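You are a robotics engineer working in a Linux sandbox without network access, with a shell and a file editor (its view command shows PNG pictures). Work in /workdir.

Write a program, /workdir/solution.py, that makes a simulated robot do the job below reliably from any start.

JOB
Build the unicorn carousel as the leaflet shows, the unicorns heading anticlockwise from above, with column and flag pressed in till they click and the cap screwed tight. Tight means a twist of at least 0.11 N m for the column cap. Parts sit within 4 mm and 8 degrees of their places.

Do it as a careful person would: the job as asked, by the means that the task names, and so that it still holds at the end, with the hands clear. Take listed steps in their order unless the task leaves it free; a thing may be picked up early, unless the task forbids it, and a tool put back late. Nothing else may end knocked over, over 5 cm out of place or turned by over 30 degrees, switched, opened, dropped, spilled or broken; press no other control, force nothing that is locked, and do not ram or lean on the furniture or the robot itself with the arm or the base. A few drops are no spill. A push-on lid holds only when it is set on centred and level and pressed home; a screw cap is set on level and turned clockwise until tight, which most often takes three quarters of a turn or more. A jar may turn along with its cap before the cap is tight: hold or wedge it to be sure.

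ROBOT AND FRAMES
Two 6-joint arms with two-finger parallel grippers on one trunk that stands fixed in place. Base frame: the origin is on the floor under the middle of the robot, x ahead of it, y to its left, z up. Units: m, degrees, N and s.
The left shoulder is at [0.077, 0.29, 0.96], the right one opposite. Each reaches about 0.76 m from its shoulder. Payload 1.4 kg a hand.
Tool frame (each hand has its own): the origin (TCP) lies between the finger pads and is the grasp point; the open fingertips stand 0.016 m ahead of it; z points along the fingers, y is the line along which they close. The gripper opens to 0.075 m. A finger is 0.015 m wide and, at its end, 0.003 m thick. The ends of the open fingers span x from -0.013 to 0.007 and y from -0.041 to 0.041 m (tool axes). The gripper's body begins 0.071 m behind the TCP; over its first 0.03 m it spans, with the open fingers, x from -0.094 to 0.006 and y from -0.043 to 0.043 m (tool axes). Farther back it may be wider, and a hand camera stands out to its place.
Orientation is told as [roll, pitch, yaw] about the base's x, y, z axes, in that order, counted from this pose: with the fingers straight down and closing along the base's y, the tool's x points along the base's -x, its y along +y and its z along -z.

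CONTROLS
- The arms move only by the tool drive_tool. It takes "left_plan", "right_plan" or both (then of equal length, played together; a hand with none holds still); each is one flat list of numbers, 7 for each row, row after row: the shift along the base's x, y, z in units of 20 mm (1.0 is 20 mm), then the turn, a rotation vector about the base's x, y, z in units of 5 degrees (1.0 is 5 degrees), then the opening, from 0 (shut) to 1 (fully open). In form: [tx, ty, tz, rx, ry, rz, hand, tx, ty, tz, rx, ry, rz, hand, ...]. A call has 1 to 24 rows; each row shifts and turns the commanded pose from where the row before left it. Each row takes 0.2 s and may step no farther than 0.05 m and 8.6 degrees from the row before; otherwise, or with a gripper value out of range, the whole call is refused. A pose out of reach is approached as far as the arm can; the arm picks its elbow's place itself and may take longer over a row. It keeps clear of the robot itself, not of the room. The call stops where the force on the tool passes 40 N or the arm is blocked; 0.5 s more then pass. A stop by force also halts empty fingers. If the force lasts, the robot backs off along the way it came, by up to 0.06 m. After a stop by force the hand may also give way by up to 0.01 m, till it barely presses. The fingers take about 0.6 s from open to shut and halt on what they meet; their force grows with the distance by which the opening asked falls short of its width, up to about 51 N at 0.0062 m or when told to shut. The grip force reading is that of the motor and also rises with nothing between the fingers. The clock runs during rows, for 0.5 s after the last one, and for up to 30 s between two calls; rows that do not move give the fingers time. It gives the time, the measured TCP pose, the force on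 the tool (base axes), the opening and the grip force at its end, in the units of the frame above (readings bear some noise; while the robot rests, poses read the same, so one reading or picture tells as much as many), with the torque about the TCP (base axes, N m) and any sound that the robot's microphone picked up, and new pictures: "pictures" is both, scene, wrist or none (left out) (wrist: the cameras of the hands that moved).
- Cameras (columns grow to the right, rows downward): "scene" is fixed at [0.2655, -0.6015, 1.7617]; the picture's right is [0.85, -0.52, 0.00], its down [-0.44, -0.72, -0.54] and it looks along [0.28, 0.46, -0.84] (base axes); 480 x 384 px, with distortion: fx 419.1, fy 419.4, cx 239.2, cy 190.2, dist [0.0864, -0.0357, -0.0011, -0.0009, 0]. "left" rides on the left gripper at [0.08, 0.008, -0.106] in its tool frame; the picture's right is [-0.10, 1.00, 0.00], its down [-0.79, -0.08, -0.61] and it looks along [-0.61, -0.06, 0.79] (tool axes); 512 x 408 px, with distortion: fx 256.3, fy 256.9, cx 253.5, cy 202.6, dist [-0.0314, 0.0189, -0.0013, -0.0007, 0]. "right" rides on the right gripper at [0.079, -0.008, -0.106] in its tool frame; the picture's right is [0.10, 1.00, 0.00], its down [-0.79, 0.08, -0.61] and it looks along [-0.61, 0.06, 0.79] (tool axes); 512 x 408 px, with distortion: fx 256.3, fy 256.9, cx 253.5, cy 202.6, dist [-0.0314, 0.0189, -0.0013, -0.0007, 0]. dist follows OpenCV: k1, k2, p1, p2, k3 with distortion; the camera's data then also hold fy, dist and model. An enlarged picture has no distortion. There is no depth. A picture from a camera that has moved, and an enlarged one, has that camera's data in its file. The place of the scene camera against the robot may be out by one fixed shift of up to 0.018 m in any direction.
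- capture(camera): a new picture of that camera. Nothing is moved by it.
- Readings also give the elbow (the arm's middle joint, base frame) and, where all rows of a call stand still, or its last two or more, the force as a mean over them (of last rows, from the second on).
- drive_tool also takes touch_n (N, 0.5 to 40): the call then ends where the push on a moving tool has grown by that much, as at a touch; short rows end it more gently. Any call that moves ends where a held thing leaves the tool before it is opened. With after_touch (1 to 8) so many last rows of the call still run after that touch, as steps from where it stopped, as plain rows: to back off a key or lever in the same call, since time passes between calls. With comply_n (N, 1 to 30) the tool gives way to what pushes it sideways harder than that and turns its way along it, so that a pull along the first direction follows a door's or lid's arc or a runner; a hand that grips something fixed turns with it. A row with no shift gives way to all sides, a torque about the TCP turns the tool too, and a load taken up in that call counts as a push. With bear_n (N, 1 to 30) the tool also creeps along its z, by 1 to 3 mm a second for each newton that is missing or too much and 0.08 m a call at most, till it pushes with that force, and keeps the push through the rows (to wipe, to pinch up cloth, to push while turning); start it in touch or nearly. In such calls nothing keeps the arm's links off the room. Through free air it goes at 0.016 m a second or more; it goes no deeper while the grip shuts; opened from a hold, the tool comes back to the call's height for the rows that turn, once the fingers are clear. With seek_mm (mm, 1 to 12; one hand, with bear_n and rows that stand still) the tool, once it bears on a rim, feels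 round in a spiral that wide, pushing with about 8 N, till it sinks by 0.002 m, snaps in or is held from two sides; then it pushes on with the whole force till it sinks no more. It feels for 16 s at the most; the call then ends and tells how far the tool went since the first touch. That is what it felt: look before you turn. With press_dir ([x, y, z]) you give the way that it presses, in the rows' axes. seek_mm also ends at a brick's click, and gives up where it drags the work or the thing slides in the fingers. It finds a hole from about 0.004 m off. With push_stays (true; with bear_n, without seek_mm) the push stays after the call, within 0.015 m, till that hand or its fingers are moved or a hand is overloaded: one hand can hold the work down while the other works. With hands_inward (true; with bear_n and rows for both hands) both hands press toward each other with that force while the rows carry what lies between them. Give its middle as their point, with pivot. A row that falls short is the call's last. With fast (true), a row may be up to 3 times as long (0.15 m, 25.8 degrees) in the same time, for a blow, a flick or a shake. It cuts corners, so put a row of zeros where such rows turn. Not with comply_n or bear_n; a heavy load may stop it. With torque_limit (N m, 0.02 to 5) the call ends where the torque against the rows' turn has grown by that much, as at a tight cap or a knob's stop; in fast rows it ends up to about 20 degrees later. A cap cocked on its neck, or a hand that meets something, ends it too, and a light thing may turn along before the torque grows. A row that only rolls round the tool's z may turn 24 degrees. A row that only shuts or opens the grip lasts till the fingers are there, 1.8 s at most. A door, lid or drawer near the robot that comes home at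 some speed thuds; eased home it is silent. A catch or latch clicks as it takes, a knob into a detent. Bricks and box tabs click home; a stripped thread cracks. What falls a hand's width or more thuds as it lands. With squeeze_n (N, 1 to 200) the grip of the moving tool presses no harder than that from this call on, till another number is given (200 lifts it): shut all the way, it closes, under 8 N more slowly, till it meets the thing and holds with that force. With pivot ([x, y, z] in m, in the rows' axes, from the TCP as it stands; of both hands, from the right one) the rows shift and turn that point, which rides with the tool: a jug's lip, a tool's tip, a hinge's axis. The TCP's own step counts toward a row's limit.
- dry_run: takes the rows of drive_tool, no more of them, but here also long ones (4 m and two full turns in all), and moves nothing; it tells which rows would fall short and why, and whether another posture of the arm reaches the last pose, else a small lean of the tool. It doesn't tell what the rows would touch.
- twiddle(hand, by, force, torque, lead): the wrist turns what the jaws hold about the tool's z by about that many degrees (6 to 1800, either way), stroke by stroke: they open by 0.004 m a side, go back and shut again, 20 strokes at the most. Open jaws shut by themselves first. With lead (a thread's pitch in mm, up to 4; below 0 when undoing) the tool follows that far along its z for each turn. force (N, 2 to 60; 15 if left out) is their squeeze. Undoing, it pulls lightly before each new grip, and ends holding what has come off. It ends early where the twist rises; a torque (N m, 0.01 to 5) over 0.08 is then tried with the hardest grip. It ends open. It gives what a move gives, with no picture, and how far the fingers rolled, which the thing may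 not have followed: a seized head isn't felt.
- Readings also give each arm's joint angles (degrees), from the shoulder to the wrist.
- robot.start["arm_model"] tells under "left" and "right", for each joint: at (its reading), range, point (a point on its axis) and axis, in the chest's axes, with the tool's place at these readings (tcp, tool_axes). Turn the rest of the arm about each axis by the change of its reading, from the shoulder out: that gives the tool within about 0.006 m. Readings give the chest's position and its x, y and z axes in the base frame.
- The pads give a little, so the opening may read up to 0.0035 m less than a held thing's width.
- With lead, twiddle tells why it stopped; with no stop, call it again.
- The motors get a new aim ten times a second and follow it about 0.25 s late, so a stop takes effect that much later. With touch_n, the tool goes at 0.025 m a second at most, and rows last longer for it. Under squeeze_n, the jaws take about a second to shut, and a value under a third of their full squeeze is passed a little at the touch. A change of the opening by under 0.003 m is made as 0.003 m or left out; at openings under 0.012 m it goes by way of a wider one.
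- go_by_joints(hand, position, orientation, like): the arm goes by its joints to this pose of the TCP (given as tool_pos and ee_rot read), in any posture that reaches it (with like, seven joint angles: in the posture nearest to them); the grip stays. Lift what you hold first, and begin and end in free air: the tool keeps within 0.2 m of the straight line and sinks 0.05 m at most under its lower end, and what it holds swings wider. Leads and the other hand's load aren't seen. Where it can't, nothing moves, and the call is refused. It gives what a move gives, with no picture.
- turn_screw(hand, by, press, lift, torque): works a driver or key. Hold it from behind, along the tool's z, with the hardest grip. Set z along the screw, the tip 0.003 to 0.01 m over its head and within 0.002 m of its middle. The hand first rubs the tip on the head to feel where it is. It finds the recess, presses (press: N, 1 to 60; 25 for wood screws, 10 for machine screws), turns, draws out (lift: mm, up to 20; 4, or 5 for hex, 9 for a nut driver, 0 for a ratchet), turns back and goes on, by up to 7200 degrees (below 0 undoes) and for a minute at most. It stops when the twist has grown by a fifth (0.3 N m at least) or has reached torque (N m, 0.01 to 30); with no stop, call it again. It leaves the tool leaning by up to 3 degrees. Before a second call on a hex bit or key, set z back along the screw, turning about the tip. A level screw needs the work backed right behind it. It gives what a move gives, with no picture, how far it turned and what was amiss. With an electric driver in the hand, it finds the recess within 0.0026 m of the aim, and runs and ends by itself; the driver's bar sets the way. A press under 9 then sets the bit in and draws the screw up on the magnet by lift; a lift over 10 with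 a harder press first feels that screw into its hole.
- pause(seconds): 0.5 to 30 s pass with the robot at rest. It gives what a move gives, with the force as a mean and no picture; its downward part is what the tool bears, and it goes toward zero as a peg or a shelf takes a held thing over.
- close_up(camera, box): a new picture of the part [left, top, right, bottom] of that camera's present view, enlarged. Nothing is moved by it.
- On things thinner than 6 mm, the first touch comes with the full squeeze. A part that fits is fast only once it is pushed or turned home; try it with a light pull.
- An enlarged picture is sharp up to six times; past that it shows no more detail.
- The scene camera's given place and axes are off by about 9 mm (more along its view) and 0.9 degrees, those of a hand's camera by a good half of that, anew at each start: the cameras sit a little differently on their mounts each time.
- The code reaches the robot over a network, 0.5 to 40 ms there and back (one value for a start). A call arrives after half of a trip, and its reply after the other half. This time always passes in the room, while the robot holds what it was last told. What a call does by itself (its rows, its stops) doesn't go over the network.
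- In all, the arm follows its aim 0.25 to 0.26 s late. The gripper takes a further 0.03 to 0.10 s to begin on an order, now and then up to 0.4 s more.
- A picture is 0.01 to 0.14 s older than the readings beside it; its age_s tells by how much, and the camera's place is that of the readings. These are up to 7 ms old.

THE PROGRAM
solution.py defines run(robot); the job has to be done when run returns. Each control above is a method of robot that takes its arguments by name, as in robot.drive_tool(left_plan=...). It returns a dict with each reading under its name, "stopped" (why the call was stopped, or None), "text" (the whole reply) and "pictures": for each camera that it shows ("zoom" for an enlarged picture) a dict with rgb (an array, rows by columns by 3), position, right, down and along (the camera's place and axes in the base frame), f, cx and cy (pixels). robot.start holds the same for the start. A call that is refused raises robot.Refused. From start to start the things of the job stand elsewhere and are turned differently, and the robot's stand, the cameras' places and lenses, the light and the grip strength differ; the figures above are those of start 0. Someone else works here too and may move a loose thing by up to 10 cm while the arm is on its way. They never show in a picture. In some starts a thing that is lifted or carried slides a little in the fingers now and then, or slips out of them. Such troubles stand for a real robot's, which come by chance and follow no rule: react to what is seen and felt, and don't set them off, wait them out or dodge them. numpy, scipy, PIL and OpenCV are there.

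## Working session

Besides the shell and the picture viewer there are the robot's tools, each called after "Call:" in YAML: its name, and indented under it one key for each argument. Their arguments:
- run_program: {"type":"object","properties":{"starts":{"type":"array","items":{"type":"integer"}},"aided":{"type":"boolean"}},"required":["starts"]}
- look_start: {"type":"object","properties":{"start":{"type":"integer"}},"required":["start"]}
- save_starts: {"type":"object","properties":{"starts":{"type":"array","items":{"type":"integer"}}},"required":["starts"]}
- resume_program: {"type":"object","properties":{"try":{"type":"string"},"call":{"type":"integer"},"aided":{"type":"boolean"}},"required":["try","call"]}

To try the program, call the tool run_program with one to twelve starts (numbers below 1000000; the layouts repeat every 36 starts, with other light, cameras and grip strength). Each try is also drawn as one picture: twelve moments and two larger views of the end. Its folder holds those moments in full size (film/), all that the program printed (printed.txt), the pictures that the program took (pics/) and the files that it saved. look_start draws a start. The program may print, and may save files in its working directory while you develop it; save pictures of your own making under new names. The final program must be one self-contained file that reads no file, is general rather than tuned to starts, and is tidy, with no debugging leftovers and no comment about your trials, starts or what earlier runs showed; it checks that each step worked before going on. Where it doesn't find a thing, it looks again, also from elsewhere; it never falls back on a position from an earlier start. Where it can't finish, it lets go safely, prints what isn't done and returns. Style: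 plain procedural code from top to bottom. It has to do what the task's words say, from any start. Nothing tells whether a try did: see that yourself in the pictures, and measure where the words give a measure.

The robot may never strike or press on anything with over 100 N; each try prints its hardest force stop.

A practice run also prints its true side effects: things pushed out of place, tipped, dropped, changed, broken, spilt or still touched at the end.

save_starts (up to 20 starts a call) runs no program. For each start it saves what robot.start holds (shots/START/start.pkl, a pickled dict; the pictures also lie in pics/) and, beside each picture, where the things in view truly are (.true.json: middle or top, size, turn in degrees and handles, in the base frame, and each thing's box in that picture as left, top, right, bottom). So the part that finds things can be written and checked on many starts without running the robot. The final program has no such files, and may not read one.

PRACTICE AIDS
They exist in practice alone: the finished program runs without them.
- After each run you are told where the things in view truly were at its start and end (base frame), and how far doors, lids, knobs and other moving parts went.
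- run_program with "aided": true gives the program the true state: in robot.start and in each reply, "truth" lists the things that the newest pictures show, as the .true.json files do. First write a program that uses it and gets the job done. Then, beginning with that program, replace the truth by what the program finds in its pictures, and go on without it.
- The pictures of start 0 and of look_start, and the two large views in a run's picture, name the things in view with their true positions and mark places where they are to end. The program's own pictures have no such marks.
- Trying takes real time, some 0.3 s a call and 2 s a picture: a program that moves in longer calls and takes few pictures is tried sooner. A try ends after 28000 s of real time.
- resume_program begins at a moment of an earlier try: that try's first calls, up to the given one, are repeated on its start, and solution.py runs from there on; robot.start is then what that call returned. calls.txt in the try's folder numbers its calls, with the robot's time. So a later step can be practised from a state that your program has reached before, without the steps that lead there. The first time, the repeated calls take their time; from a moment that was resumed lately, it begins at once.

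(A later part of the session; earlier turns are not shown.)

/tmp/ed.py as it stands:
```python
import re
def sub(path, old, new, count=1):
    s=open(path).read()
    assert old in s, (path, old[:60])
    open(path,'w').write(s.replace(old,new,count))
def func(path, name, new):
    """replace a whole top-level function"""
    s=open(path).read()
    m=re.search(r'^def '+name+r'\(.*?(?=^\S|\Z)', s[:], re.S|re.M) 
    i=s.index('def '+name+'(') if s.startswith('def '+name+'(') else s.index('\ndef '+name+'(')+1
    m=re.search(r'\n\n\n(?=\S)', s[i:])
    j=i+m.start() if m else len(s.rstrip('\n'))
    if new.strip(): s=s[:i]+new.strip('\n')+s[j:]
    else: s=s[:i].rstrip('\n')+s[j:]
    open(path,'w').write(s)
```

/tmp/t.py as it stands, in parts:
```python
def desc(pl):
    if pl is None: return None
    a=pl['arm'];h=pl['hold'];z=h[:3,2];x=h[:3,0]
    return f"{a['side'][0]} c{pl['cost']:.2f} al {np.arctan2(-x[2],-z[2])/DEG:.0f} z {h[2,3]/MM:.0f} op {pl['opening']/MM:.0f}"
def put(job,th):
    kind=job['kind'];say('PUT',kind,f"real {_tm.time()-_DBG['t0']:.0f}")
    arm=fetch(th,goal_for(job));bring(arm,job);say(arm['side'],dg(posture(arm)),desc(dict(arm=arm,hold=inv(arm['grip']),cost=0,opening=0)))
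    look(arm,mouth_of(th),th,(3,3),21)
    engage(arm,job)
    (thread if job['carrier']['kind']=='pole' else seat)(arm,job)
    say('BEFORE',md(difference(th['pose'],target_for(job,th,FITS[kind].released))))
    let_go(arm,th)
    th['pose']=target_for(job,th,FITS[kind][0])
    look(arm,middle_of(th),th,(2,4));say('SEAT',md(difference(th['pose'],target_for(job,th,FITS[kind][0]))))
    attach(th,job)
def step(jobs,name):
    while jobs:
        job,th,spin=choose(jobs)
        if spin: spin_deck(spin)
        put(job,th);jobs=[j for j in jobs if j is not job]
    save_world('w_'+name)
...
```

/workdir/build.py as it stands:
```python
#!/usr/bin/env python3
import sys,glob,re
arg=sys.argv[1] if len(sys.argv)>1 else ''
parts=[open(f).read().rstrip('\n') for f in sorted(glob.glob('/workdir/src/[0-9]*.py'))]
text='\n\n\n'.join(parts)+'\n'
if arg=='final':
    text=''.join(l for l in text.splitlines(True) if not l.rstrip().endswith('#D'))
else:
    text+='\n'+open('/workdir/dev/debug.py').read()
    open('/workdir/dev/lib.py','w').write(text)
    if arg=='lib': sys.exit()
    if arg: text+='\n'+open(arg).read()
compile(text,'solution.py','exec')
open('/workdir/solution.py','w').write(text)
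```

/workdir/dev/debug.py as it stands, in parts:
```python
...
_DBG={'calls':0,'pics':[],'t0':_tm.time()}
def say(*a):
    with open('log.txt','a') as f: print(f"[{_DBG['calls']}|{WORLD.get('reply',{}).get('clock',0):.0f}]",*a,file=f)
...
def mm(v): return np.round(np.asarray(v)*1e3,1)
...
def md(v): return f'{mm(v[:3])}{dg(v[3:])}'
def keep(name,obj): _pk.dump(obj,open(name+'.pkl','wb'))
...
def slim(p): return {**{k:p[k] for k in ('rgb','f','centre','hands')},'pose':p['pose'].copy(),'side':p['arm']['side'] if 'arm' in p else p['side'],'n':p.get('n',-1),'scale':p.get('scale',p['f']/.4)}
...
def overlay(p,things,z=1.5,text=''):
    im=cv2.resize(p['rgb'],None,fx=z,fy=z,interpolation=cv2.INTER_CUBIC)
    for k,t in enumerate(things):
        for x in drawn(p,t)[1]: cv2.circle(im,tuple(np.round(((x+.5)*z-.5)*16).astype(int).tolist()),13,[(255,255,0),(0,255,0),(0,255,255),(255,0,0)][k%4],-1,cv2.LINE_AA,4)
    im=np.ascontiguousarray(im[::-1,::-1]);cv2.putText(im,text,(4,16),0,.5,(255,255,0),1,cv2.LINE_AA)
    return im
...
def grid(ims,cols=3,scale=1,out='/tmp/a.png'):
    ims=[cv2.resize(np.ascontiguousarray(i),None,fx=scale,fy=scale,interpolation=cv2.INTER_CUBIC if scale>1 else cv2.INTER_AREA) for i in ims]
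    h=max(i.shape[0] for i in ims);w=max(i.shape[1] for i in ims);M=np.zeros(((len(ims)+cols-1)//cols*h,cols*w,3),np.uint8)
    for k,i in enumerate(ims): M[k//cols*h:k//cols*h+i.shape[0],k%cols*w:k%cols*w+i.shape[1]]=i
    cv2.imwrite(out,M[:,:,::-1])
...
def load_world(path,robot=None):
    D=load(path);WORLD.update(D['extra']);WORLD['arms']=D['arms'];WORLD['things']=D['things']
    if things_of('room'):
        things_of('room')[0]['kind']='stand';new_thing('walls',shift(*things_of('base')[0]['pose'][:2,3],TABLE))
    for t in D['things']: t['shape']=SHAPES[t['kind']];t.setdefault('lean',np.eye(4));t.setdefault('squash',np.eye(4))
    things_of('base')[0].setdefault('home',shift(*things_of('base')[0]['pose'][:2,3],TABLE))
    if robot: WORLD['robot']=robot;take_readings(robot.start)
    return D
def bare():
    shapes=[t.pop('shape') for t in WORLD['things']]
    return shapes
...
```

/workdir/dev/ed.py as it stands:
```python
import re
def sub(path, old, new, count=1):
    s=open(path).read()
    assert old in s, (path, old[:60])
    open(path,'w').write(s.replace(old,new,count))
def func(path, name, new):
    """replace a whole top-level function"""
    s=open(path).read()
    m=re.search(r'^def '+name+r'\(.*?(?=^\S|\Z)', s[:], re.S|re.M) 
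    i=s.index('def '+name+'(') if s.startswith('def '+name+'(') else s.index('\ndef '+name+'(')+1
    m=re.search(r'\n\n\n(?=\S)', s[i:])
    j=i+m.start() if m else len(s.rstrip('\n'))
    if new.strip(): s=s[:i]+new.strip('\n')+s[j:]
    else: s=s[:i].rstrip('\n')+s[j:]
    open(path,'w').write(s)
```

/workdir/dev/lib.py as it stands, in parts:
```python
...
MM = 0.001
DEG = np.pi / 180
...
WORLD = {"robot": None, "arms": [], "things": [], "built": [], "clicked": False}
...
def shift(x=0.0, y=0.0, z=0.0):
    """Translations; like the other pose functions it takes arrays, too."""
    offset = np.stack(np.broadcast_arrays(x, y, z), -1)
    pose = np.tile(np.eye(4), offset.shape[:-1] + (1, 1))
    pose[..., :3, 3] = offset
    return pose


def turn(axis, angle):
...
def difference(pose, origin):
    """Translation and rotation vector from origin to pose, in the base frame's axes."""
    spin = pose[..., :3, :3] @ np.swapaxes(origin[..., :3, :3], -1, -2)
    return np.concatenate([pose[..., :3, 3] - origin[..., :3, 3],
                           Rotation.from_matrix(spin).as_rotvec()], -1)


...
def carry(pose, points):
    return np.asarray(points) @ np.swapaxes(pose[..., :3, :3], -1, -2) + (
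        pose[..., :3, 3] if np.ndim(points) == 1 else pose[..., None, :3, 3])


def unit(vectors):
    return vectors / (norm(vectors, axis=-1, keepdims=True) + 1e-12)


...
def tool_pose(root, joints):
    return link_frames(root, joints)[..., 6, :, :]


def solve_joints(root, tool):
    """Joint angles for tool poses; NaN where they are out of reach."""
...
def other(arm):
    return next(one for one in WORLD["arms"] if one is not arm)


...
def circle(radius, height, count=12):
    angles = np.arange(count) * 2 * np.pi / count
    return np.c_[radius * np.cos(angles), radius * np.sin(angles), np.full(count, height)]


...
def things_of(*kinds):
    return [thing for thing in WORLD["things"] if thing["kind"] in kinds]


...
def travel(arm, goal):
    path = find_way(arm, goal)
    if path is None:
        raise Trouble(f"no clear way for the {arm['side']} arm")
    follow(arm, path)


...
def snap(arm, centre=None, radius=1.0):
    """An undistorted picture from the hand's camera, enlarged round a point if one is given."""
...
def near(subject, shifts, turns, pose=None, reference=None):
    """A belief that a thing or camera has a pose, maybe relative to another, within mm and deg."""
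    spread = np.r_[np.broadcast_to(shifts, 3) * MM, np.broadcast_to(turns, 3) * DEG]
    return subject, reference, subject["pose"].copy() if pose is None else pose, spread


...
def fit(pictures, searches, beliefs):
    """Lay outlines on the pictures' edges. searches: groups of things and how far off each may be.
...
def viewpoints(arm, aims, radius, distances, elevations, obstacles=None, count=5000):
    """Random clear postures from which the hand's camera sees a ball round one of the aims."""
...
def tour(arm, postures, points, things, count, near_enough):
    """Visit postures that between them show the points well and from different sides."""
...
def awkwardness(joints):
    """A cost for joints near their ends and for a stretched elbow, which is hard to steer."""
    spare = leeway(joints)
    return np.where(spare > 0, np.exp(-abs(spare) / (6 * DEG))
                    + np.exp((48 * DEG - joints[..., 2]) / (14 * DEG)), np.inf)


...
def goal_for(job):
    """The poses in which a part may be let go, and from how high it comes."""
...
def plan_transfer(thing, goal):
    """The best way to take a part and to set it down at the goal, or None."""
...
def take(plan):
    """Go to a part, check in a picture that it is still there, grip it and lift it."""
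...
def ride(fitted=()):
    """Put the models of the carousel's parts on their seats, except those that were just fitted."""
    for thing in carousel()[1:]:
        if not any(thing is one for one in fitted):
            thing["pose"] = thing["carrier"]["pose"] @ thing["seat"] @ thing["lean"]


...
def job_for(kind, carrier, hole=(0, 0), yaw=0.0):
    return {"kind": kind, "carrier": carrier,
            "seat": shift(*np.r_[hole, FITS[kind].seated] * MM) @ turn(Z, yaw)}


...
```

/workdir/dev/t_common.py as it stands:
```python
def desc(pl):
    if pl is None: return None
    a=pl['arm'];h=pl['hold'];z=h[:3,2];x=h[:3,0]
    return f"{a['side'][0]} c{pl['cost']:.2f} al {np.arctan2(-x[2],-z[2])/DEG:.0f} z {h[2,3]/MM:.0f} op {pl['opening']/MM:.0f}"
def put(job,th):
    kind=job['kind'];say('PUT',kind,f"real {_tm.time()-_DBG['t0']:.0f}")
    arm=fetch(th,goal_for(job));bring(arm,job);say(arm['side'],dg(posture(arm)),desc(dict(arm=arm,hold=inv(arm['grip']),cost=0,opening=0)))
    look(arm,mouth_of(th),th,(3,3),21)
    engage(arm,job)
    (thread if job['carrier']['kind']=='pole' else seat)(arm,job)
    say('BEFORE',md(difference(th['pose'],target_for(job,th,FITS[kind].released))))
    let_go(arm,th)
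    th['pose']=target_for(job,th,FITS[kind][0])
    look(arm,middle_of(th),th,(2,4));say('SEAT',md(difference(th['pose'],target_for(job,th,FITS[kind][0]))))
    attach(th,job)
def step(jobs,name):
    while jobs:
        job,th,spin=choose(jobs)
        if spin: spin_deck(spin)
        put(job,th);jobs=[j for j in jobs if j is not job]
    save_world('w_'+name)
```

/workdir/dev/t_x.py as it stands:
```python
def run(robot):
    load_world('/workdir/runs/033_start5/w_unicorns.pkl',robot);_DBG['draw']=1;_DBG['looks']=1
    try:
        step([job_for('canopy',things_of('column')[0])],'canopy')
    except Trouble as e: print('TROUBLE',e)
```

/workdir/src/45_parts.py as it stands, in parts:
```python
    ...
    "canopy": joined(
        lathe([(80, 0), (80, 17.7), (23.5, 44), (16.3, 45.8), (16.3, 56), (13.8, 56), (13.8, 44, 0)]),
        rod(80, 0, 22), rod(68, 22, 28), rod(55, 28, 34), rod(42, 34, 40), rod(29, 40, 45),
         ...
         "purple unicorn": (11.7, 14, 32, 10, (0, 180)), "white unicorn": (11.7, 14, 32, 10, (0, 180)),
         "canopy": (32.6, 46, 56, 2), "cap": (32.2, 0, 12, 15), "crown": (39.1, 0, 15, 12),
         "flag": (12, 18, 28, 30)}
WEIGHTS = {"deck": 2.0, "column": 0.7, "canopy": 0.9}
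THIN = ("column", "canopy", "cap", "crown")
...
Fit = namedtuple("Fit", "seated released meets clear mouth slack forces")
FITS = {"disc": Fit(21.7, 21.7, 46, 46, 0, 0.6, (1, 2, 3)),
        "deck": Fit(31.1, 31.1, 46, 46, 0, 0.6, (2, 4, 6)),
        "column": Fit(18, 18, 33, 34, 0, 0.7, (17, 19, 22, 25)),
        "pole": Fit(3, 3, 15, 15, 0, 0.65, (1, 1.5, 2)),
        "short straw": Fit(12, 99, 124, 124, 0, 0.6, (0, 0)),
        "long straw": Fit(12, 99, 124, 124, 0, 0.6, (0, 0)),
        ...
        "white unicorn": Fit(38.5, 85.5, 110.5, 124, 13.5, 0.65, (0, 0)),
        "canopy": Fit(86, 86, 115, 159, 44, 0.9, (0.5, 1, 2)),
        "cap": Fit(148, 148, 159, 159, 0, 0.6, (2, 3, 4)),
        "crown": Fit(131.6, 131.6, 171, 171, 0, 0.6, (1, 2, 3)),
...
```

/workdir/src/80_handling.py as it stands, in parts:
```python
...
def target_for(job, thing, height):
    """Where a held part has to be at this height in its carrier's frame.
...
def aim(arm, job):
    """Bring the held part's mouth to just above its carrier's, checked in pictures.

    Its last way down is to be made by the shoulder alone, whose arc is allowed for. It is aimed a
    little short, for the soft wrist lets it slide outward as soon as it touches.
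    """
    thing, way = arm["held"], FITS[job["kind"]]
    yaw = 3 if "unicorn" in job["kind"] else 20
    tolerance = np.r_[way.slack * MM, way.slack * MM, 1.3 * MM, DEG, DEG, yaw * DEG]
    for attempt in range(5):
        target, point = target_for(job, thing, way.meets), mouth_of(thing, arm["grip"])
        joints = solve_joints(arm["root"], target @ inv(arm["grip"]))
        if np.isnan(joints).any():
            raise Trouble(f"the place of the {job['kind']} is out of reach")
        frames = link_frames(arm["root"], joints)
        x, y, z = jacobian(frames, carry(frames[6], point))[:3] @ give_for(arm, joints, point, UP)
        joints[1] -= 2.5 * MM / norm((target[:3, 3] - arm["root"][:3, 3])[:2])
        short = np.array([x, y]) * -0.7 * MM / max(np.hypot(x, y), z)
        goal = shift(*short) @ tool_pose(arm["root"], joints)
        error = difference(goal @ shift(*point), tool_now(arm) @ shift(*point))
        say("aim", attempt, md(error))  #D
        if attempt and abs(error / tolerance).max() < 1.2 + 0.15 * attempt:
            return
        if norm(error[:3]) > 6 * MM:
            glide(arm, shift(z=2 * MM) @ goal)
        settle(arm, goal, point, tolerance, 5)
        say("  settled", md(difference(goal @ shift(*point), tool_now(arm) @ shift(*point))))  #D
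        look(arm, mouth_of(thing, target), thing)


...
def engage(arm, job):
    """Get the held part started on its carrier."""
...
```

View /tmp/a.png

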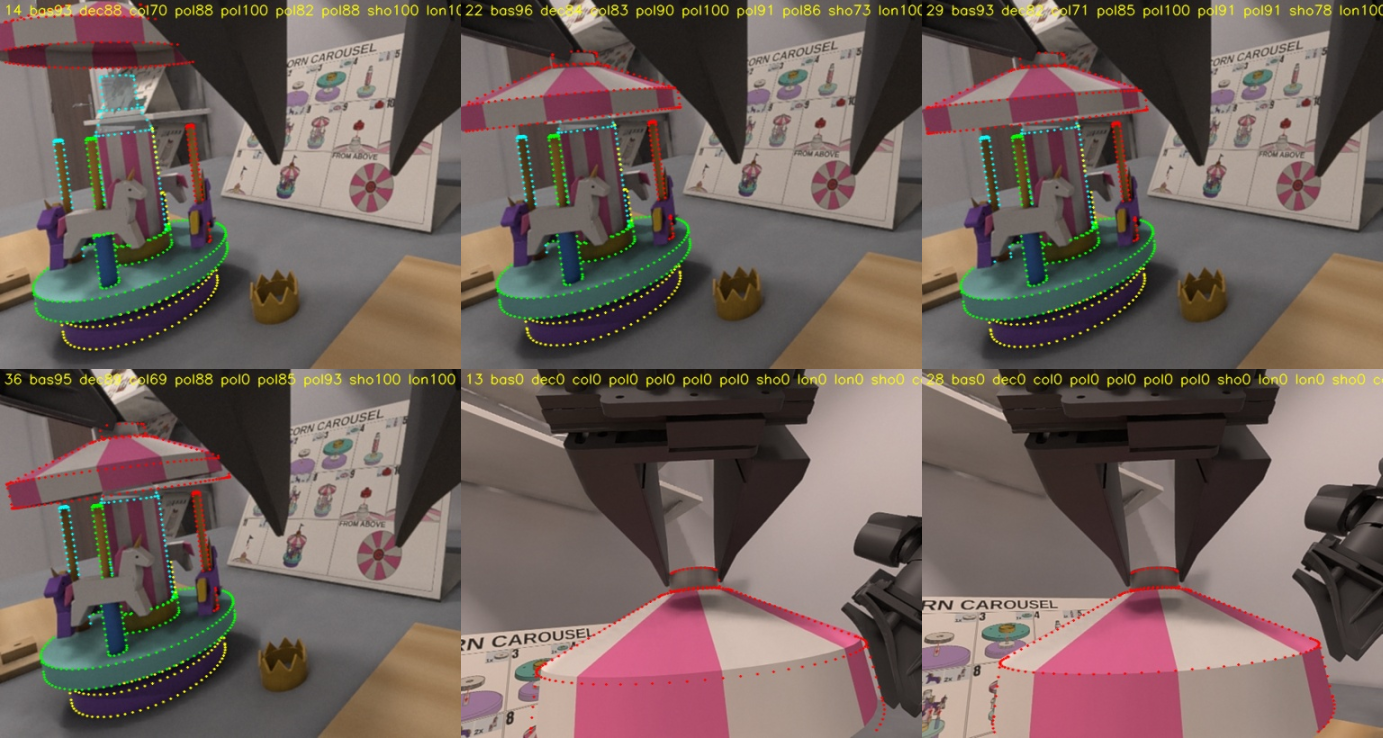

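```bash
cd /workdir && sed -i 's/"canopy": (32.6, 46, 56, 2)/"canopy": (32.6, 46, 56, 1)/' src/45_parts.py && cat > dev/t_y.py <<'E'
def run(robot):
    load_world('/workdir/runs/033_start5/w_unicorns.pkl',robot)
    th=things_of('canopy')[0];job=job_for('canopy',things_of('column')[0])
    plan=plan_transfer(th,goal_for(job));say(desc(plan))
    arm=plan['arm']
    take(plan)
    goal=shift(.5,.1,1.13)@turn(X,-20*DEG)@turn(Z,np.arange(0,360,10)*DEG)@inv(arm['grip'])
    J=solve_joints(arm['root'],goal);travel(arm,J[np.argmin(awkwardness(J))])
    c=carry(th['pose'],np.array([0,0,.03]))
    w=other(arm)
    P=np.vstack([viewpoints(w,c,.05,(.17,.35),(-80,-20)) for _ in range(3)]);say(len(P))
    eye=carry(tool_pose(w['root'],P),w['mount'][:3,3]);up=unit(eye-c)@th['pose'][:3,2];say(up.min())
    P=P[np.argsort(up)[:20]]
    ps=[snap(arm,c,.1)]+[snap(w,c,.09) for _ in tour(w,P,c+circle(.08,0,8),[],3,.2)]
    say(mm(arm['width']))
    fit(ps,[([th],.01)],[near(th,5,5)]+[near(p,3,.5) for p in ps[1:]]);say(th['match'])
    grid([overlay(p,[th],1.3) for p in ps],2,1)
    sh=bare();keep('canopy',dict(arms=WORLD['arms'],things=WORLD['things'],extra={},P=[slim(p) for p in ps]))
E
cat dev/t_common.py dev/t_y.py > /tmp/t.py; ./build.py /tmp/t.py
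```

```text
(no output)
```

Call:
resume_program:
  try: "033_start5"
  call: 839

```text
start 5: the program ran to its end; ended at 1653 s after 18 calls; force stops 0; side effects: merry canopy is still touched; picture: runs/040_start5/film.png
truly, at the start (base frame, m): carousel base middle [0.47, -0.022, 0.763], turned -72.0 degrees; bearing disc middle [0.449, -0.552, 0.745], turned 178.0 degrees; carousel deck middle [0.598, -0.414, 0.764], turned 131.0 degrees; carousel pole middle [0.427, -0.277, 0.811], turned -90.0 degrees; long straw middle [0.625, -0.027, 0.76], turned -78.0 degrees; foam unicorn middle [0.382, 0.332, 0.779], turned 175.0 degrees; carousel pole middle [0.427, -0.327, 0.811], turned -90.0 degrees; short straw middle [0.625, -0.132, 0.749], turned 160.0 degrees; foam unicorn middle [0.377, 0.282, 0.779], turned 175.0 degrees; carousel pole middle [0.427, -0.377, 0.811], turned -90.0 degrees; long straw middle [0.437, -0.454, 0.769], turned 39.0 degrees; foam unicorn middle [0.372, 0.232, 0.779], turned 175.0 degrees; carousel pole middle [0.427, -0.427, 0.811], turned -90.0 degrees; short straw middle [0.401, -0.173, 0.749], turned -17.0 degrees; foam unicorn middle [0.367, 0.182, 0.779], turned 175.0 degrees; striped canopy middle [0.582, 0.334, 0.774], turned -23.0 degrees
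truly, at the end (base frame, m): carousel base middle [0.47, -0.023, 0.763], turned -72.0 degrees; carousel deck middle [0.47, -0.023, 0.787], turned -137.0 degrees; carousel pole middle [0.508, -0.064, 0.837], turned 61.0 degrees; long straw middle [0.429, -0.062, 0.807], turned 112.0 degrees; foam unicorn middle [0.509, 0.017, 0.843], turned 136.0 degrees; carousel pole middle [0.51, 0.016, 0.837], turned 118.0 degrees; short straw middle [0.431, 0.017, 0.796], turned 84.0 degrees; foam unicorn middle [0.43, 0.016, 0.822], turned -136.0 degrees; carousel pole middle [0.429, -0.062, 0.837], turned 76.0 degrees; long straw middle [0.51, 0.015, 0.807], turned 175.0 degrees; foam unicorn middle [0.431, -0.063, 0.843], turned -47.0 degrees; carousel pole middle [0.431, 0.017, 0.837], turned -151.0 degrees; foam unicorn middle [0.509, -0.063, 0.822], turned 46.0 degrees; striped canopy middle [0.495, 0.098, 1.166], turned -97.0 degrees; roof crown middle [0.516, -0.146, 0.752], turned -143.0 degrees; striped column middle [0.47, -0.023, 0.869], turned -32.0 degrees
```

```bash
cd /workdir && ./lg "" "poles\|gap\|settled" 130 | head -50
```

```text
[0|1615] l c1.01 al 68 z 59 op 49
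[4|1628] take canopy left share 0.85 [ 0.9  0.  -1.1][-0.05  0.3  -0.02]
[6|1631]   at [-0.7 -2.  -0.5][ 0.07 -0.09 -0.54]
[9|1638]   width 31.6 1.5 [-0.1  0.1  0.3][ 0.06 -0.37 -0.3 ]
[10|1641]   lifted [ 2.9 -0.6  2. ][-0.06 -0.57 -0.23] [-0.5  -0.75 -1.82  0.91 -0.78 -0.82] [-0.3   1.1  -4.2   0.04 -0.06 -0.03]
[11|1644] 326
[11|1644] -0.9341515963417518
[18|1652] 31.6
[18|1652] [0.79 0.42 0.44 0.4 ]
```

View /tmp/a.png

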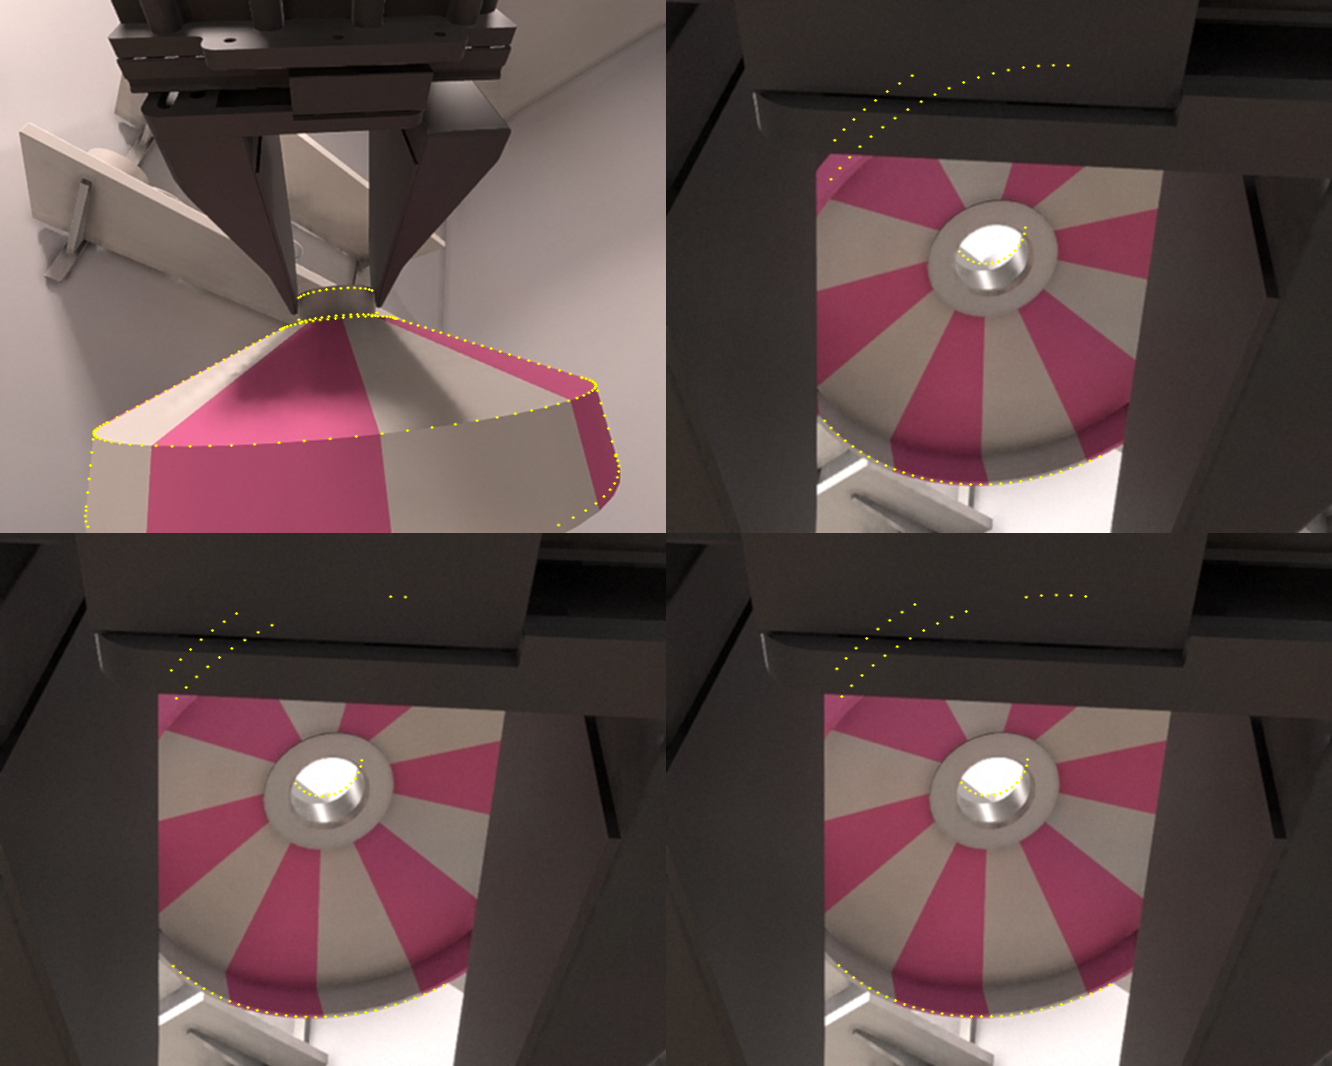

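```bash
cd /workdir && python3 - <<'E'
import sys;sys.path.insert(0,'dev')
from ed import *
sub('src/45_parts.py','Fit(86, 86, 115, 159, 44, 0.9, (0.5, 1, 2))','Fit(90, 90, 119, 159, 40, 0.9, (0.3, 0.6, 1))')
sub('src/45_parts.py','"canopy": 0.9}','"canopy": 0.6}')
sub('src/45_parts.py','(13.8, 56), (13.8, 44, 0)])','(13.8, 56), (13.8, 40, 0)])')
E
cat dev/t_common.py dev/t_x.py > /tmp/t.py; ./build.py /tmp/t.py
```

```text
(no output)
```

Call:
resume_program:
  try: "033_start5"
  call: 839

```text
start 5: the program ran to its end; ended at 1726 s after 80 calls; force stops 0; side effects: merry canopy is still touched; picture: runs/041_start5/film.png
truly, at the start (base frame, m): carousel base middle [0.47, -0.022, 0.763], turned -72.0 degrees; bearing disc middle [0.449, -0.552, 0.745], turned 178.0 degrees; carousel deck middle [0.598, -0.414, 0.764], turned 131.0 degrees; carousel pole middle [0.427, -0.277, 0.811], turned -90.0 degrees; long straw middle [0.625, -0.027, 0.76], turned -78.0 degrees; foam unicorn middle [0.382, 0.332, 0.779], turned 175.0 degrees; carousel pole middle [0.427, -0.327, 0.811], turned -90.0 degrees; short straw middle [0.625, -0.132, 0.749], turned 160.0 degrees; foam unicorn middle [0.377, 0.282, 0.779], turned 175.0 degrees; carousel pole middle [0.427, -0.377, 0.811], turned -90.0 degrees; long straw middle [0.437, -0.454, 0.769], turned 39.0 degrees; foam unicorn middle [0.372, 0.232, 0.779], turned 175.0 degrees; carousel pole middle [0.427, -0.427, 0.811], turned -90.0 degrees; short straw middle [0.401, -0.173, 0.749], turned -17.0 degrees; foam unicorn middle [0.367, 0.182, 0.779], turned 175.0 degrees; striped canopy middle [0.582, 0.334, 0.774], turned -23.0 degrees
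truly, at the end (base frame, m): carousel base middle [0.47, -0.023, 0.763], turned -72.0 degrees; carousel deck middle [0.47, -0.023, 0.787], turned -137.0 degrees; carousel pole middle [0.508, -0.064, 0.837], turned 61.0 degrees; long straw middle [0.429, -0.062, 0.807], turned 112.0 degrees; foam unicorn middle [0.509, 0.017, 0.843], turned 136.0 degrees; carousel pole middle [0.51, 0.015, 0.837], turned 118.0 degrees; short straw middle [0.431, 0.017, 0.796], turned 84.0 degrees; foam unicorn middle [0.43, 0.016, 0.822], turned -136.0 degrees; carousel pole middle [0.429, -0.062, 0.837], turned 76.0 degrees; long straw middle [0.51, 0.015, 0.807], turned 175.0 degrees; foam unicorn middle [0.431, -0.063, 0.843], turned -47.0 degrees; carousel pole middle [0.431, 0.017, 0.837], turned -151.0 degrees; short straw middle [0.508, -0.064, 0.796], turned 122.0 degrees; foam unicorn middle [0.509, -0.063, 0.822], turned 46.0 degrees; striped canopy middle [0.47, -0.024, 0.943], turned -80.0 degrees; roof crown middle [0.516, -0.146, 0.752], turned -143.0 degrees
TROUBLE the canopy does not go on
```

```bash
cd /workdir && ./lg "" "poles\|gap\|settled\|axle" 130 | head -50
```

```text
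[0|1615] choose canopy inf 0.0
[0|1615] PUT canopy real 1
[4|1628] take canopy left share 0.90 [ 0.9  0.1 -1.3][-0.07  0.4  -0.02]
[6|1632]   at [-0.8 -2.2 -0.8][-0.07 -0.07 -0.7 ]
[9|1639]   width 30.1 1.2 [ 0.7 -0.6  1.3][ 0.   -0.68 -0.42]
[10|1641]   lifted [ 1.5 -0.5  0.4][ 0.12  0.07 -0.25] [-0.52 -0.7  -1.67  0.51 -1.39 -0.25] [-1.2   0.2  -3.9  -0.04 -0.05 -0.06]
[12|1650] watch seen 1.00 1.00 across 1.00 [-126.2 -326.2   61.4]
[12|1650] left [-38.64   8.29 109.51  -5.48   0.14  -0.98] l c0.00 al 68 z 58 op 0
[14|1650] look canopy [0.78 0.9 ] [175  88] [ 1.4 -0.5 -1.7][ 0.65  0.52 -0.08]
[14|1650] aim 0 [ -2.4   3.4 -55.9][-0.48 -0.63 -0.  ]
[19|1658] look canopy [0.77 0.72] [173 175] [ 0.  -0.  -0.1][ 0.03  0.11 -0.06]
[19|1658] aim 1 [ 2.  -1.5 -0.8][ 0.   -0.16 -0.  ]
[22|1661] look canopy [0.78 0.74] [174 178] [ 0.  0. -0.][ 0.01  0.   -0.07]
[22|1661] aim 2 [-0.7  0.4  0.5][ 0.31  0.26 -0.  ]
[23|1664] plunge -0.1 [ 0.    0.39  0.01 -0.36  0.    0.  ] [-1.4   2.2   1.4   0.07  0.08  0.01]
[25|1664] look canopy [0.78 0.82] [175 186] [-0.   0.   0.1][-0.06 -0.02 -0.06]
[25|1664] engage [-1.25 -0.32  0.24]
[26|1668] plunge -0.4 [-0.03  0.25  0.01 -0.42 -0.03  0.  ] [-2.3   1.2   1.8  -0.01  0.03  0.  ]
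[28|1668] look canopy [0.75 0.73] [171 146] [-0.2  0.3 -0.9][1.29 1.65 0.09]
[28|1668] engage [-2.16 -0.12 -0.29]
[31|1670] look canopy [0.76 0.77] [170 179] [-0.9 -0.1  0.5][-0.21 -0.06  0.06]
[31|1670] aim 0 [-2.2  2.1 -6.8][-0.36 -0.91 -0.01]
[35|1675] look canopy [0.41 0.36] [171 137] [ 0.9 -0.2 -2.2][ 0.12 -0.48 -0.04]
[35|1675] aim 1 [-0.8  1.5  3.4][-0.54 -0.05 -0.  ]
[38|1679] look canopy [0.42 0.51] [172 178] [-0.6 -0.  -0.4][ 0.03 -0.47  0.05]
[38|1679] aim 2 [ 1.4 -0.4 -0.4][-0.16  0.19 -0.  ]
[42|1684] look canopy [0.44 0.37] [174 187] [-0.1 -0.   0.2][-0.78 -0.83  0.02]
[42|1684] aim 3 [-0.9 -1.4 -1.3][1.05 1.18 0.01]
[43|1687] plunge -3.0 [ 0.    0.74  0.    0.06  0.   -0.03] [-2.2   1.9   1.3   0.05 -0.03 -0.05]
[45|1687] look canopy [0.48 0.38] [175 194] [ 0.6 -0.2  1.1][-0.51 -0.93 -0.39]
[45|1687] engage [ 0.53 -1.74 -1.76]
[46|1690] plunge -3.1 [-0.02  0.14  0.01  0.01  0.   -0.11] [-2.7   2.1   1.1   0.   -0.05 -0.06]
[48|1690] look canopy [0.54 0.49] [178 194] [1.6 0.6 0.5][-0.22 -1.06 -0.56]
[48|1690] engage [ 0.71 -2.16 -1.89]
[51|1693] look canopy [0.5  0.77] [178 190] [ 1.  -0.5  0.8][-1.28  0.12 -0.58]
[51|1693] aim 0 [-2.2 -3.5 -6.4][3.14 2.86 0.04]
[55|1699]   spin found -2 [90. 90. 82. 53.]
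[55|1699] look canopy [0.75 0.76] [178 187] [-0.4 -1.5  1.1][-0.61 -0.53  0.26]
[55|1699] aim 1 [ 0.3  1.3 -1.1][0.33 0.19 0.  ]
[58|1702] look canopy [0.79 0.84] [178 183] [-0. -0.  0.][ 0.06 -0.07  0.04]
[58|1702] aim 2 [ 0.7 -0.3  0.9][-0.28  0.11 -0.  ]
[59|1705] plunge -1.5 [ 0.    0.34  0.    0.01 -0.09  0.  ] [-1.7   1.2   0.7   0.05  0.   -0.05]
[61|1705] look canopy [0.65 0.58] [186 151] [ 3.1 -0.4 -0.3][-1.16 -3.29 -0.52]
[61|1705] engage [-0.48 -1.33 -1.6 ]
[62|1708] plunge -2.1 [-0.04  0.04  0.04 -0.   -0.2   0.  ] [-1.4   1.6   2.    0.07  0.03 -0.06]
[64|1708] look canopy [0.8  0.73] [187 148] [ 0.9 -1.   0.3][-0.57 -1.03  0.64]
[64|1708] engage [-0.05 -1.81 -1.8 ]
[67|1711]   spin found -2 [91. 89. 84. 52.]
[67|1711] look canopy [0.79 0.74] [189 179] [ 0.1 -0.3  0.1][-0.16 -0.26 -0.18]
[67|1711] aim 0 [-1.  -0.2 -7.2][ 1.41  4.62 -0.04]
```

```bash
cd /workdir && python3 - <<'E'
import sys;sys.path.insert(0,'dev')
from ed import *
sub('src/45_parts.py','Fit(90, 90, 119, 159, 40, 0.9, (0.3, 0.6, 1))','Fit(90, 119, 119, 159, 40, 0.6, ())')
sub('src/80_handling.py','''        short = np.array([x, y]) * -0.7 * MM / max(np.hypot(x, y), z)''','''        short = np.array([x, y]) * -0.7 * MM / max(np.hypot(x, y), z) * (way.released < way.meets)''')
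sub('dev/t_common.py','''    engage(arm,job)
    (thread if job['carrier']['kind']=='pole' else seat)(arm,job)
''','''    if kind=='canopy': aim(arm,job)
    else:
        engage(arm,job)
        (thread if job['carrier']['kind']=='pole' else seat)(arm,job)
''')
sub('dev/t_common.py',"say('SEAT',md(difference(th['pose'],target_for(job,th,FITS[kind][0]))))","say('SEAT',th['match'],md(difference(th['pose'],target_for(job,th,FITS[kind][0]))))")
E
cat dev/t_common.py dev/t_x.py > /tmp/t.py; ./build.py /tmp/t.py
```

```text
(no output)
```

Call:
resume_program:
  try: "033_start5"
  call: 839

```text
start 5: the program ran to its end; ended at 1674 s after 30 calls; force stops 0; side effects: none; picture: runs/042_start5/film.png
truly, at the start (base frame, m): carousel base middle [0.47, -0.022, 0.763], turned -72.0 degrees; bearing disc middle [0.449, -0.552, 0.745], turned 178.0 degrees; carousel deck middle [0.598, -0.414, 0.764], turned 131.0 degrees; carousel pole middle [0.427, -0.277, 0.811], turned -90.0 degrees; long straw middle [0.625, -0.027, 0.76], turned -78.0 degrees; foam unicorn middle [0.382, 0.332, 0.779], turned 175.0 degrees; carousel pole middle [0.427, -0.327, 0.811], turned -90.0 degrees; short straw middle [0.625, -0.132, 0.749], turned 160.0 degrees; foam unicorn middle [0.377, 0.282, 0.779], turned 175.0 degrees; carousel pole middle [0.427, -0.377, 0.811], turned -90.0 degrees; long straw middle [0.437, -0.454, 0.769], turned 39.0 degrees; foam unicorn middle [0.372, 0.232, 0.779], turned 175.0 degrees; carousel pole middle [0.427, -0.427, 0.811], turned -90.0 degrees; short straw middle [0.401, -0.173, 0.749], turned -17.0 degrees; foam unicorn middle [0.367, 0.182, 0.779], turned 175.0 degrees; striped canopy middle [0.582, 0.334,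 0.774], turned -23.0 degrees
truly, at the end (base frame, m): carousel base middle [0.47, -0.023, 0.763], turned -72.0 degrees; carousel deck middle [0.47, -0.023, 0.787], turned -137.0 degrees; carousel pole middle [0.508, -0.064, 0.837], turned 61.0 degrees; long straw middle [0.429, -0.062, 0.807], turned 112.0 degrees; foam unicorn middle [0.509, 0.017, 0.843], turned 136.0 degrees; carousel pole middle [0.51, 0.016, 0.837], turned 118.0 degrees; short straw middle [0.431, 0.017, 0.796], turned 84.0 degrees; foam unicorn middle [0.43, 0.016, 0.822], turned -136.0 degrees; carousel pole middle [0.429, -0.062, 0.837], turned 76.0 degrees; long straw middle [0.51, 0.015, 0.807], turned 175.0 degrees; foam unicorn middle [0.431, -0.063, 0.843], turned -47.0 degrees; carousel pole middle [0.431, 0.017, 0.837], turned -151.0 degrees; short straw middle [0.508, -0.064, 0.796], turned 122.0 degrees; foam unicorn middle [0.509, -0.063, 0.822], turned 46.0 degrees; striped canopy middle [0.47, -0.023, 0.909], turned -93.0 degrees; roof crown middle [0.516, -0.146, 0.752], turned -143.0 degrees
```

```bash
cd /workdir && ./lg "" "poles\|gap\|settled\|axle" 130 | tail -n +5 | head -50
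```

```text
[9|1638]   width 30.7 1.4 [-0.6  0.3  0.6][-0.04 -0.2  -0.05]
[10|1640]   lifted [ 2.7 -0.1  0.2][-0.05 -0.29 -0.05] [-0.45 -0.86 -1.56  0.3  -0.86 -0.05] [-1.    1.1  -3.9   0.   -0.08 -0.06]
[12|1649] watch seen 1.00 1.00 across 1.00 [-126.2 -326.2   61.4]
[12|1649] left [-38.25   9.26 105.71  -0.37   1.3    0.13] l c0.00 al 65 z 60 op 0
[14|1649] look canopy [0.78 0.95] [181  85] [ 2.5 -2.  -1.4][ 0.39  0.15 -0.15]
[14|1649] aim 0 [ -4.4   4.1 -58.3][-0.34  0.38 -0.01]
[22|1664] look canopy [0.79 0.68] [182 177] [ 0.2 -0.1 -0. ][-0.2  -0.14  0.11]
[22|1664] aim 1 [ 1.2 -1.6 -0.6][ 0.51 -0.21  0.  ]
[26|1669] look canopy [0.79 0.81] [182 179] [ 0. -0.  1.][ 0.   -0.06  0.02]
[26|1669] aim 2 [0.9 0.1 0.8][ 0.18  0.26 -0.  ]
[26|1669] BEFORE [-0.6 -0.4  1.6][-0.35 -0.49 -0.  ]
[30|1674] look canopy [0.84 0.83] [152 169] [-1.1  2.   1.7][0.06 0.15 0.09]
[30|1674] SEAT [0.84 0.83] [-0.1  0.2  1. ][ 0.4  -0.16 -0.  ]
[30|1674] saved w_canopy
```

```bash
cd /workdir && python3 - <<'E'
import sys;sys.path.insert(0,'dev')
from ed import *
sub('src/45_parts.py','Fit(90, 119, 119, 159, 40, 0.6, ())','Fit(91.3, 119, 119, 159, 40, 0.6, ())')
sub('src/45_parts.py','"cap": Fit(148, 148, 159, 159, 0, 0.6, (2, 3, 4))','"cap": Fit(148, 151, 159, 159, 0, 0.6, (1, 2, 3))')
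sub('src/45_parts.py','"cap": (32.2, 0, 12, 15)','"cap": (32.2, 0, 12, 6)')
E
cat > dev/t_x.py <<'E'
def run(robot):
    load_world('/workdir/runs/042_start5/w_canopy.pkl',robot);_DBG['draw']=1;_DBG['looks']=1
    things_of('canopy')[0]['seat'][2,3]=91.3*MM;ride()
    try:
        step([job_for('cap',things_of('column')[0])],'cap')
    except Trouble as e: print('TROUBLE',e)
E
tail -1 runs/042_start5/calls.txt; cat dev/t_common.py dev/t_x.py > /tmp/t.py; ./build.py /tmp/t.py
```

```text
869 1673.8 s close_up
```

Call:
resume_program:
  try: "042_start5"
  call: 869

```text
start 5: the program ran to its end; ended at 1723 s after 30 calls; force stops 0; side effects: merry cap is still touched; picture: runs/043_start5/film.png
truly, at the start (base frame, m): carousel base middle [0.47, -0.022, 0.763], turned -72.0 degrees; bearing disc middle [0.449, -0.552, 0.745], turned 178.0 degrees; carousel deck middle [0.598, -0.414, 0.764], turned 131.0 degrees; carousel pole middle [0.427, -0.277, 0.811], turned -90.0 degrees; long straw middle [0.625, -0.027, 0.76], turned -78.0 degrees; foam unicorn middle [0.382, 0.332, 0.779], turned 175.0 degrees; carousel pole middle [0.427, -0.327, 0.811], turned -90.0 degrees; short straw middle [0.625, -0.132, 0.749], turned 160.0 degrees; foam unicorn middle [0.377, 0.282, 0.779], turned 175.0 degrees; carousel pole middle [0.427, -0.377, 0.811], turned -90.0 degrees; long straw middle [0.437, -0.454, 0.769], turned 39.0 degrees; foam unicorn middle [0.372, 0.232, 0.779], turned 175.0 degrees; carousel pole middle [0.427, -0.427, 0.811], turned -90.0 degrees; short straw middle [0.401, -0.173, 0.749], turned -17.0 degrees; foam unicorn middle [0.367, 0.182, 0.779], turned 175.0 degrees; striped canopy middle [0.582, 0.334, 0.774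], turned -23.0 degrees
truly, at the end (base frame, m): carousel base middle [0.47, -0.023, 0.763], turned -72.0 degrees; carousel deck middle [0.47, -0.023, 0.788], turned -137.0 degrees; carousel pole middle [0.513, -0.061, 0.837], turned 61.0 degrees; long straw middle [0.431, -0.061, 0.81], turned 112.0 degrees; foam unicorn middle [0.512, 0.018, 0.842], turned 136.0 degrees; carousel pole middle [0.513, 0.017, 0.835], turned 118.0 degrees; short straw middle [0.433, 0.018, 0.798], turned 85.0 degrees; foam unicorn middle [0.433, 0.017, 0.824], turned -135.0 degrees; carousel pole middle [0.432, -0.061, 0.84], turned 77.0 degrees; long straw middle [0.512, 0.016, 0.806], turned 175.0 degrees; foam unicorn middle [0.434, -0.061, 0.846], turned -47.0 degrees; carousel pole middle [0.434, 0.019, 0.838], turned -151.0 degrees; foam unicorn middle [0.512, -0.061, 0.822], turned 46.0 degrees; striped canopy middle [0.475, -0.02, 0.91], turned -93.0 degrees; striped column middle [0.473, -0.021, 0.869], turned -32.0 degrees; column cap middle [0.477, -0.019, 0.957], turned -66.0 degrees
TROUBLE the cap does not go home
```

```bash
cd /workdir && ./lg "" "poles\|gap\|settled" 130 | head -50
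```

```text
[0|1674] choose cap inf 0.0
[0|1674] PUT cap real 27
[4|1686] take cap right share 0.85 [ 2.2 -3.5 -0.2][ 0.48  0.31 -0.  ]
[6|1690]   at [-2.  -2.8 -1. ][-0.27  0.14 -0.34]
[8|1694]   width 31.6 6.1 [0.3 0.2 1.6][ 0.6  -0.52 -0.32]
[9|1697]   lifted [-3.5 -0.2 -6.7][-0.37  0.79  0.22] [-0.   -1.48 -0.7   0.24 -0.46 -0.75] [-0.9  -0.1  -3.7   0.05 -0.03 -0.05]
[11|1705] watch seen 1.00 0.97 across 0.98 [-71.8 279.3 117.2]
[11|1705] right [33.35 20.28 92.03 20.4  -1.44  0.4 ] r c0.00 al 48 z 15 op 0
[13|1705]   axle 0.65 0.73 [216 305] base [-0.3 -0.3 -0.2][-0.06 -0.05  0.  ] cam [-0.1 -0.  -0.9][ 0.14  0.14 -0.01]
[13|1705] look cap [0.89 0.79] [110 101] [ 4.   3.1 -4. ][-0.35  0.59  0.01]
[13|1705] aim 0 [-5.5 -6.6 -9.1][-0.38 -0.98  0.01]
[18|1712]   axle 0.64 0.76 [256 275] base [-0.8  0.6  0.5][-0.03 -0.05  0.  ] cam [-0.1  0.  -0.3][ 0.15  0.26 -0.01]
[18|1712] look cap [0.88 0.86] [121 101] [0.2 0.2 0.1][ 0.16  0.17 -0.  ]
[18|1712] aim 1 [ 0.  -0.6  0.5][ 0.73 -0.    0.  ]
[19|1715] plunge -3.5 [ 0.    0.62 -0.04  0.17 -0.   -0.16] [-1.8  -0.7   0.2   0.06 -0.07 -0.05]
[21|1715]   axle 0.73 0.75 [245 261] base [-0.8  0.4 -0.1][-0.02 -0.08  0.  ] cam [-0.1 -0.4 -0.5][ 0.21  0.24 -0.04]
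[21|1715] look cap [0.89 0.89] [122  97] [0.  0.1 0. ][ 0.08 -0.17  0.01]
[21|1715] engage [ 0.06  0.23 -2.79]
[22|1717] lower 1 4.1 [3.1 1.3 4.1][ 0.68 -0.85  0.26] [ 4.1   2.9   2.2  -0.11  0.01 -0.03]
[24|1717]   axle 0.66 0.74 [252 242] base [-0.8  0.2 -0.2][-0.01 -0.05  0.  ] cam [-1.1 -1.7 -0. ][ 0.46 -0.05 -0.31]
[24|1717] look cap [0.99 0.85] [119  98] [-0.8 -0.6 -0. ][-1.11  2.24  0.01]
[24|1717] seat 1 [ 0.39 -0.24  4.52]
[25|1720] lower 2 4.5 [3.9 1.7 4.4][ 0.74 -0.88 -0.14] [2.8  2.4  3.5  0.01 0.11 0.07]
[27|1720]   axle 0.60 0.71 [237 245] base [-0.4 -0.3 -0.5][-0.03  0.09  0.  ] cam [-0.7 -1.7 -1.6][ 0.21  0.06 -0.22]
[27|1720]   axle 0.66 0.49 [243 271] base [-0.6  0.5 -0.3][-0.01  0.11 -0.  ] cam [-0.9 -1.1 -2.5][-0.1  -0.09 -0.22]
[27|1720]   axle 0.56 0.50 [233 246] base [ 0.8 -1.5 -0.8][-0.21 -0.    0.  ] cam [-0.2 -0.  -1.6][ 0.04  0.33 -0.04]
[27|1720]   axle 0.60 0.73 [243 246] base [-1.5 -1.4 -0.4][-0.08  0.15 -0.  ] cam [-0.8 -1.7 -1.9][ 0.09  0.14 -0.24]
[27|1720] look cap [0.94 0.86] [112  97] [-0.9 -0.5  0. ][-1.63  2.22  0.  ]
[27|1720] seat 2 [1.01 0.26 4.66]
[28|1723] lower 3 4.8 [2.2 2.4 4.7][ 0.76 -1.19  0.07] [ 5.1   1.6   4.1   0.01  0.03 -0.02]
[30|1723]   axle 0.64 0.52 [237 270] base [0.1 0.6 0.2][-0.14  0.16  0.  ] cam [-1.6 -1.3 -2. ][-0.07 -0.07 -0.37]
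[30|1723]   axle 0.65 0.73 [227 241] base [ 1.1 -0.  -0.3][-0.16  0.12  0.  ] cam [-1.2 -1.3 -2.5][ 0.02  0.04 -0.29]
[30|1723] look cap [0.94 0.86] [95 98] [-0.8 -0.5 -0.1][-2.12  3.02 -0.01]
[30|1723] seat 3 [0.51 0.02 4.61]
```

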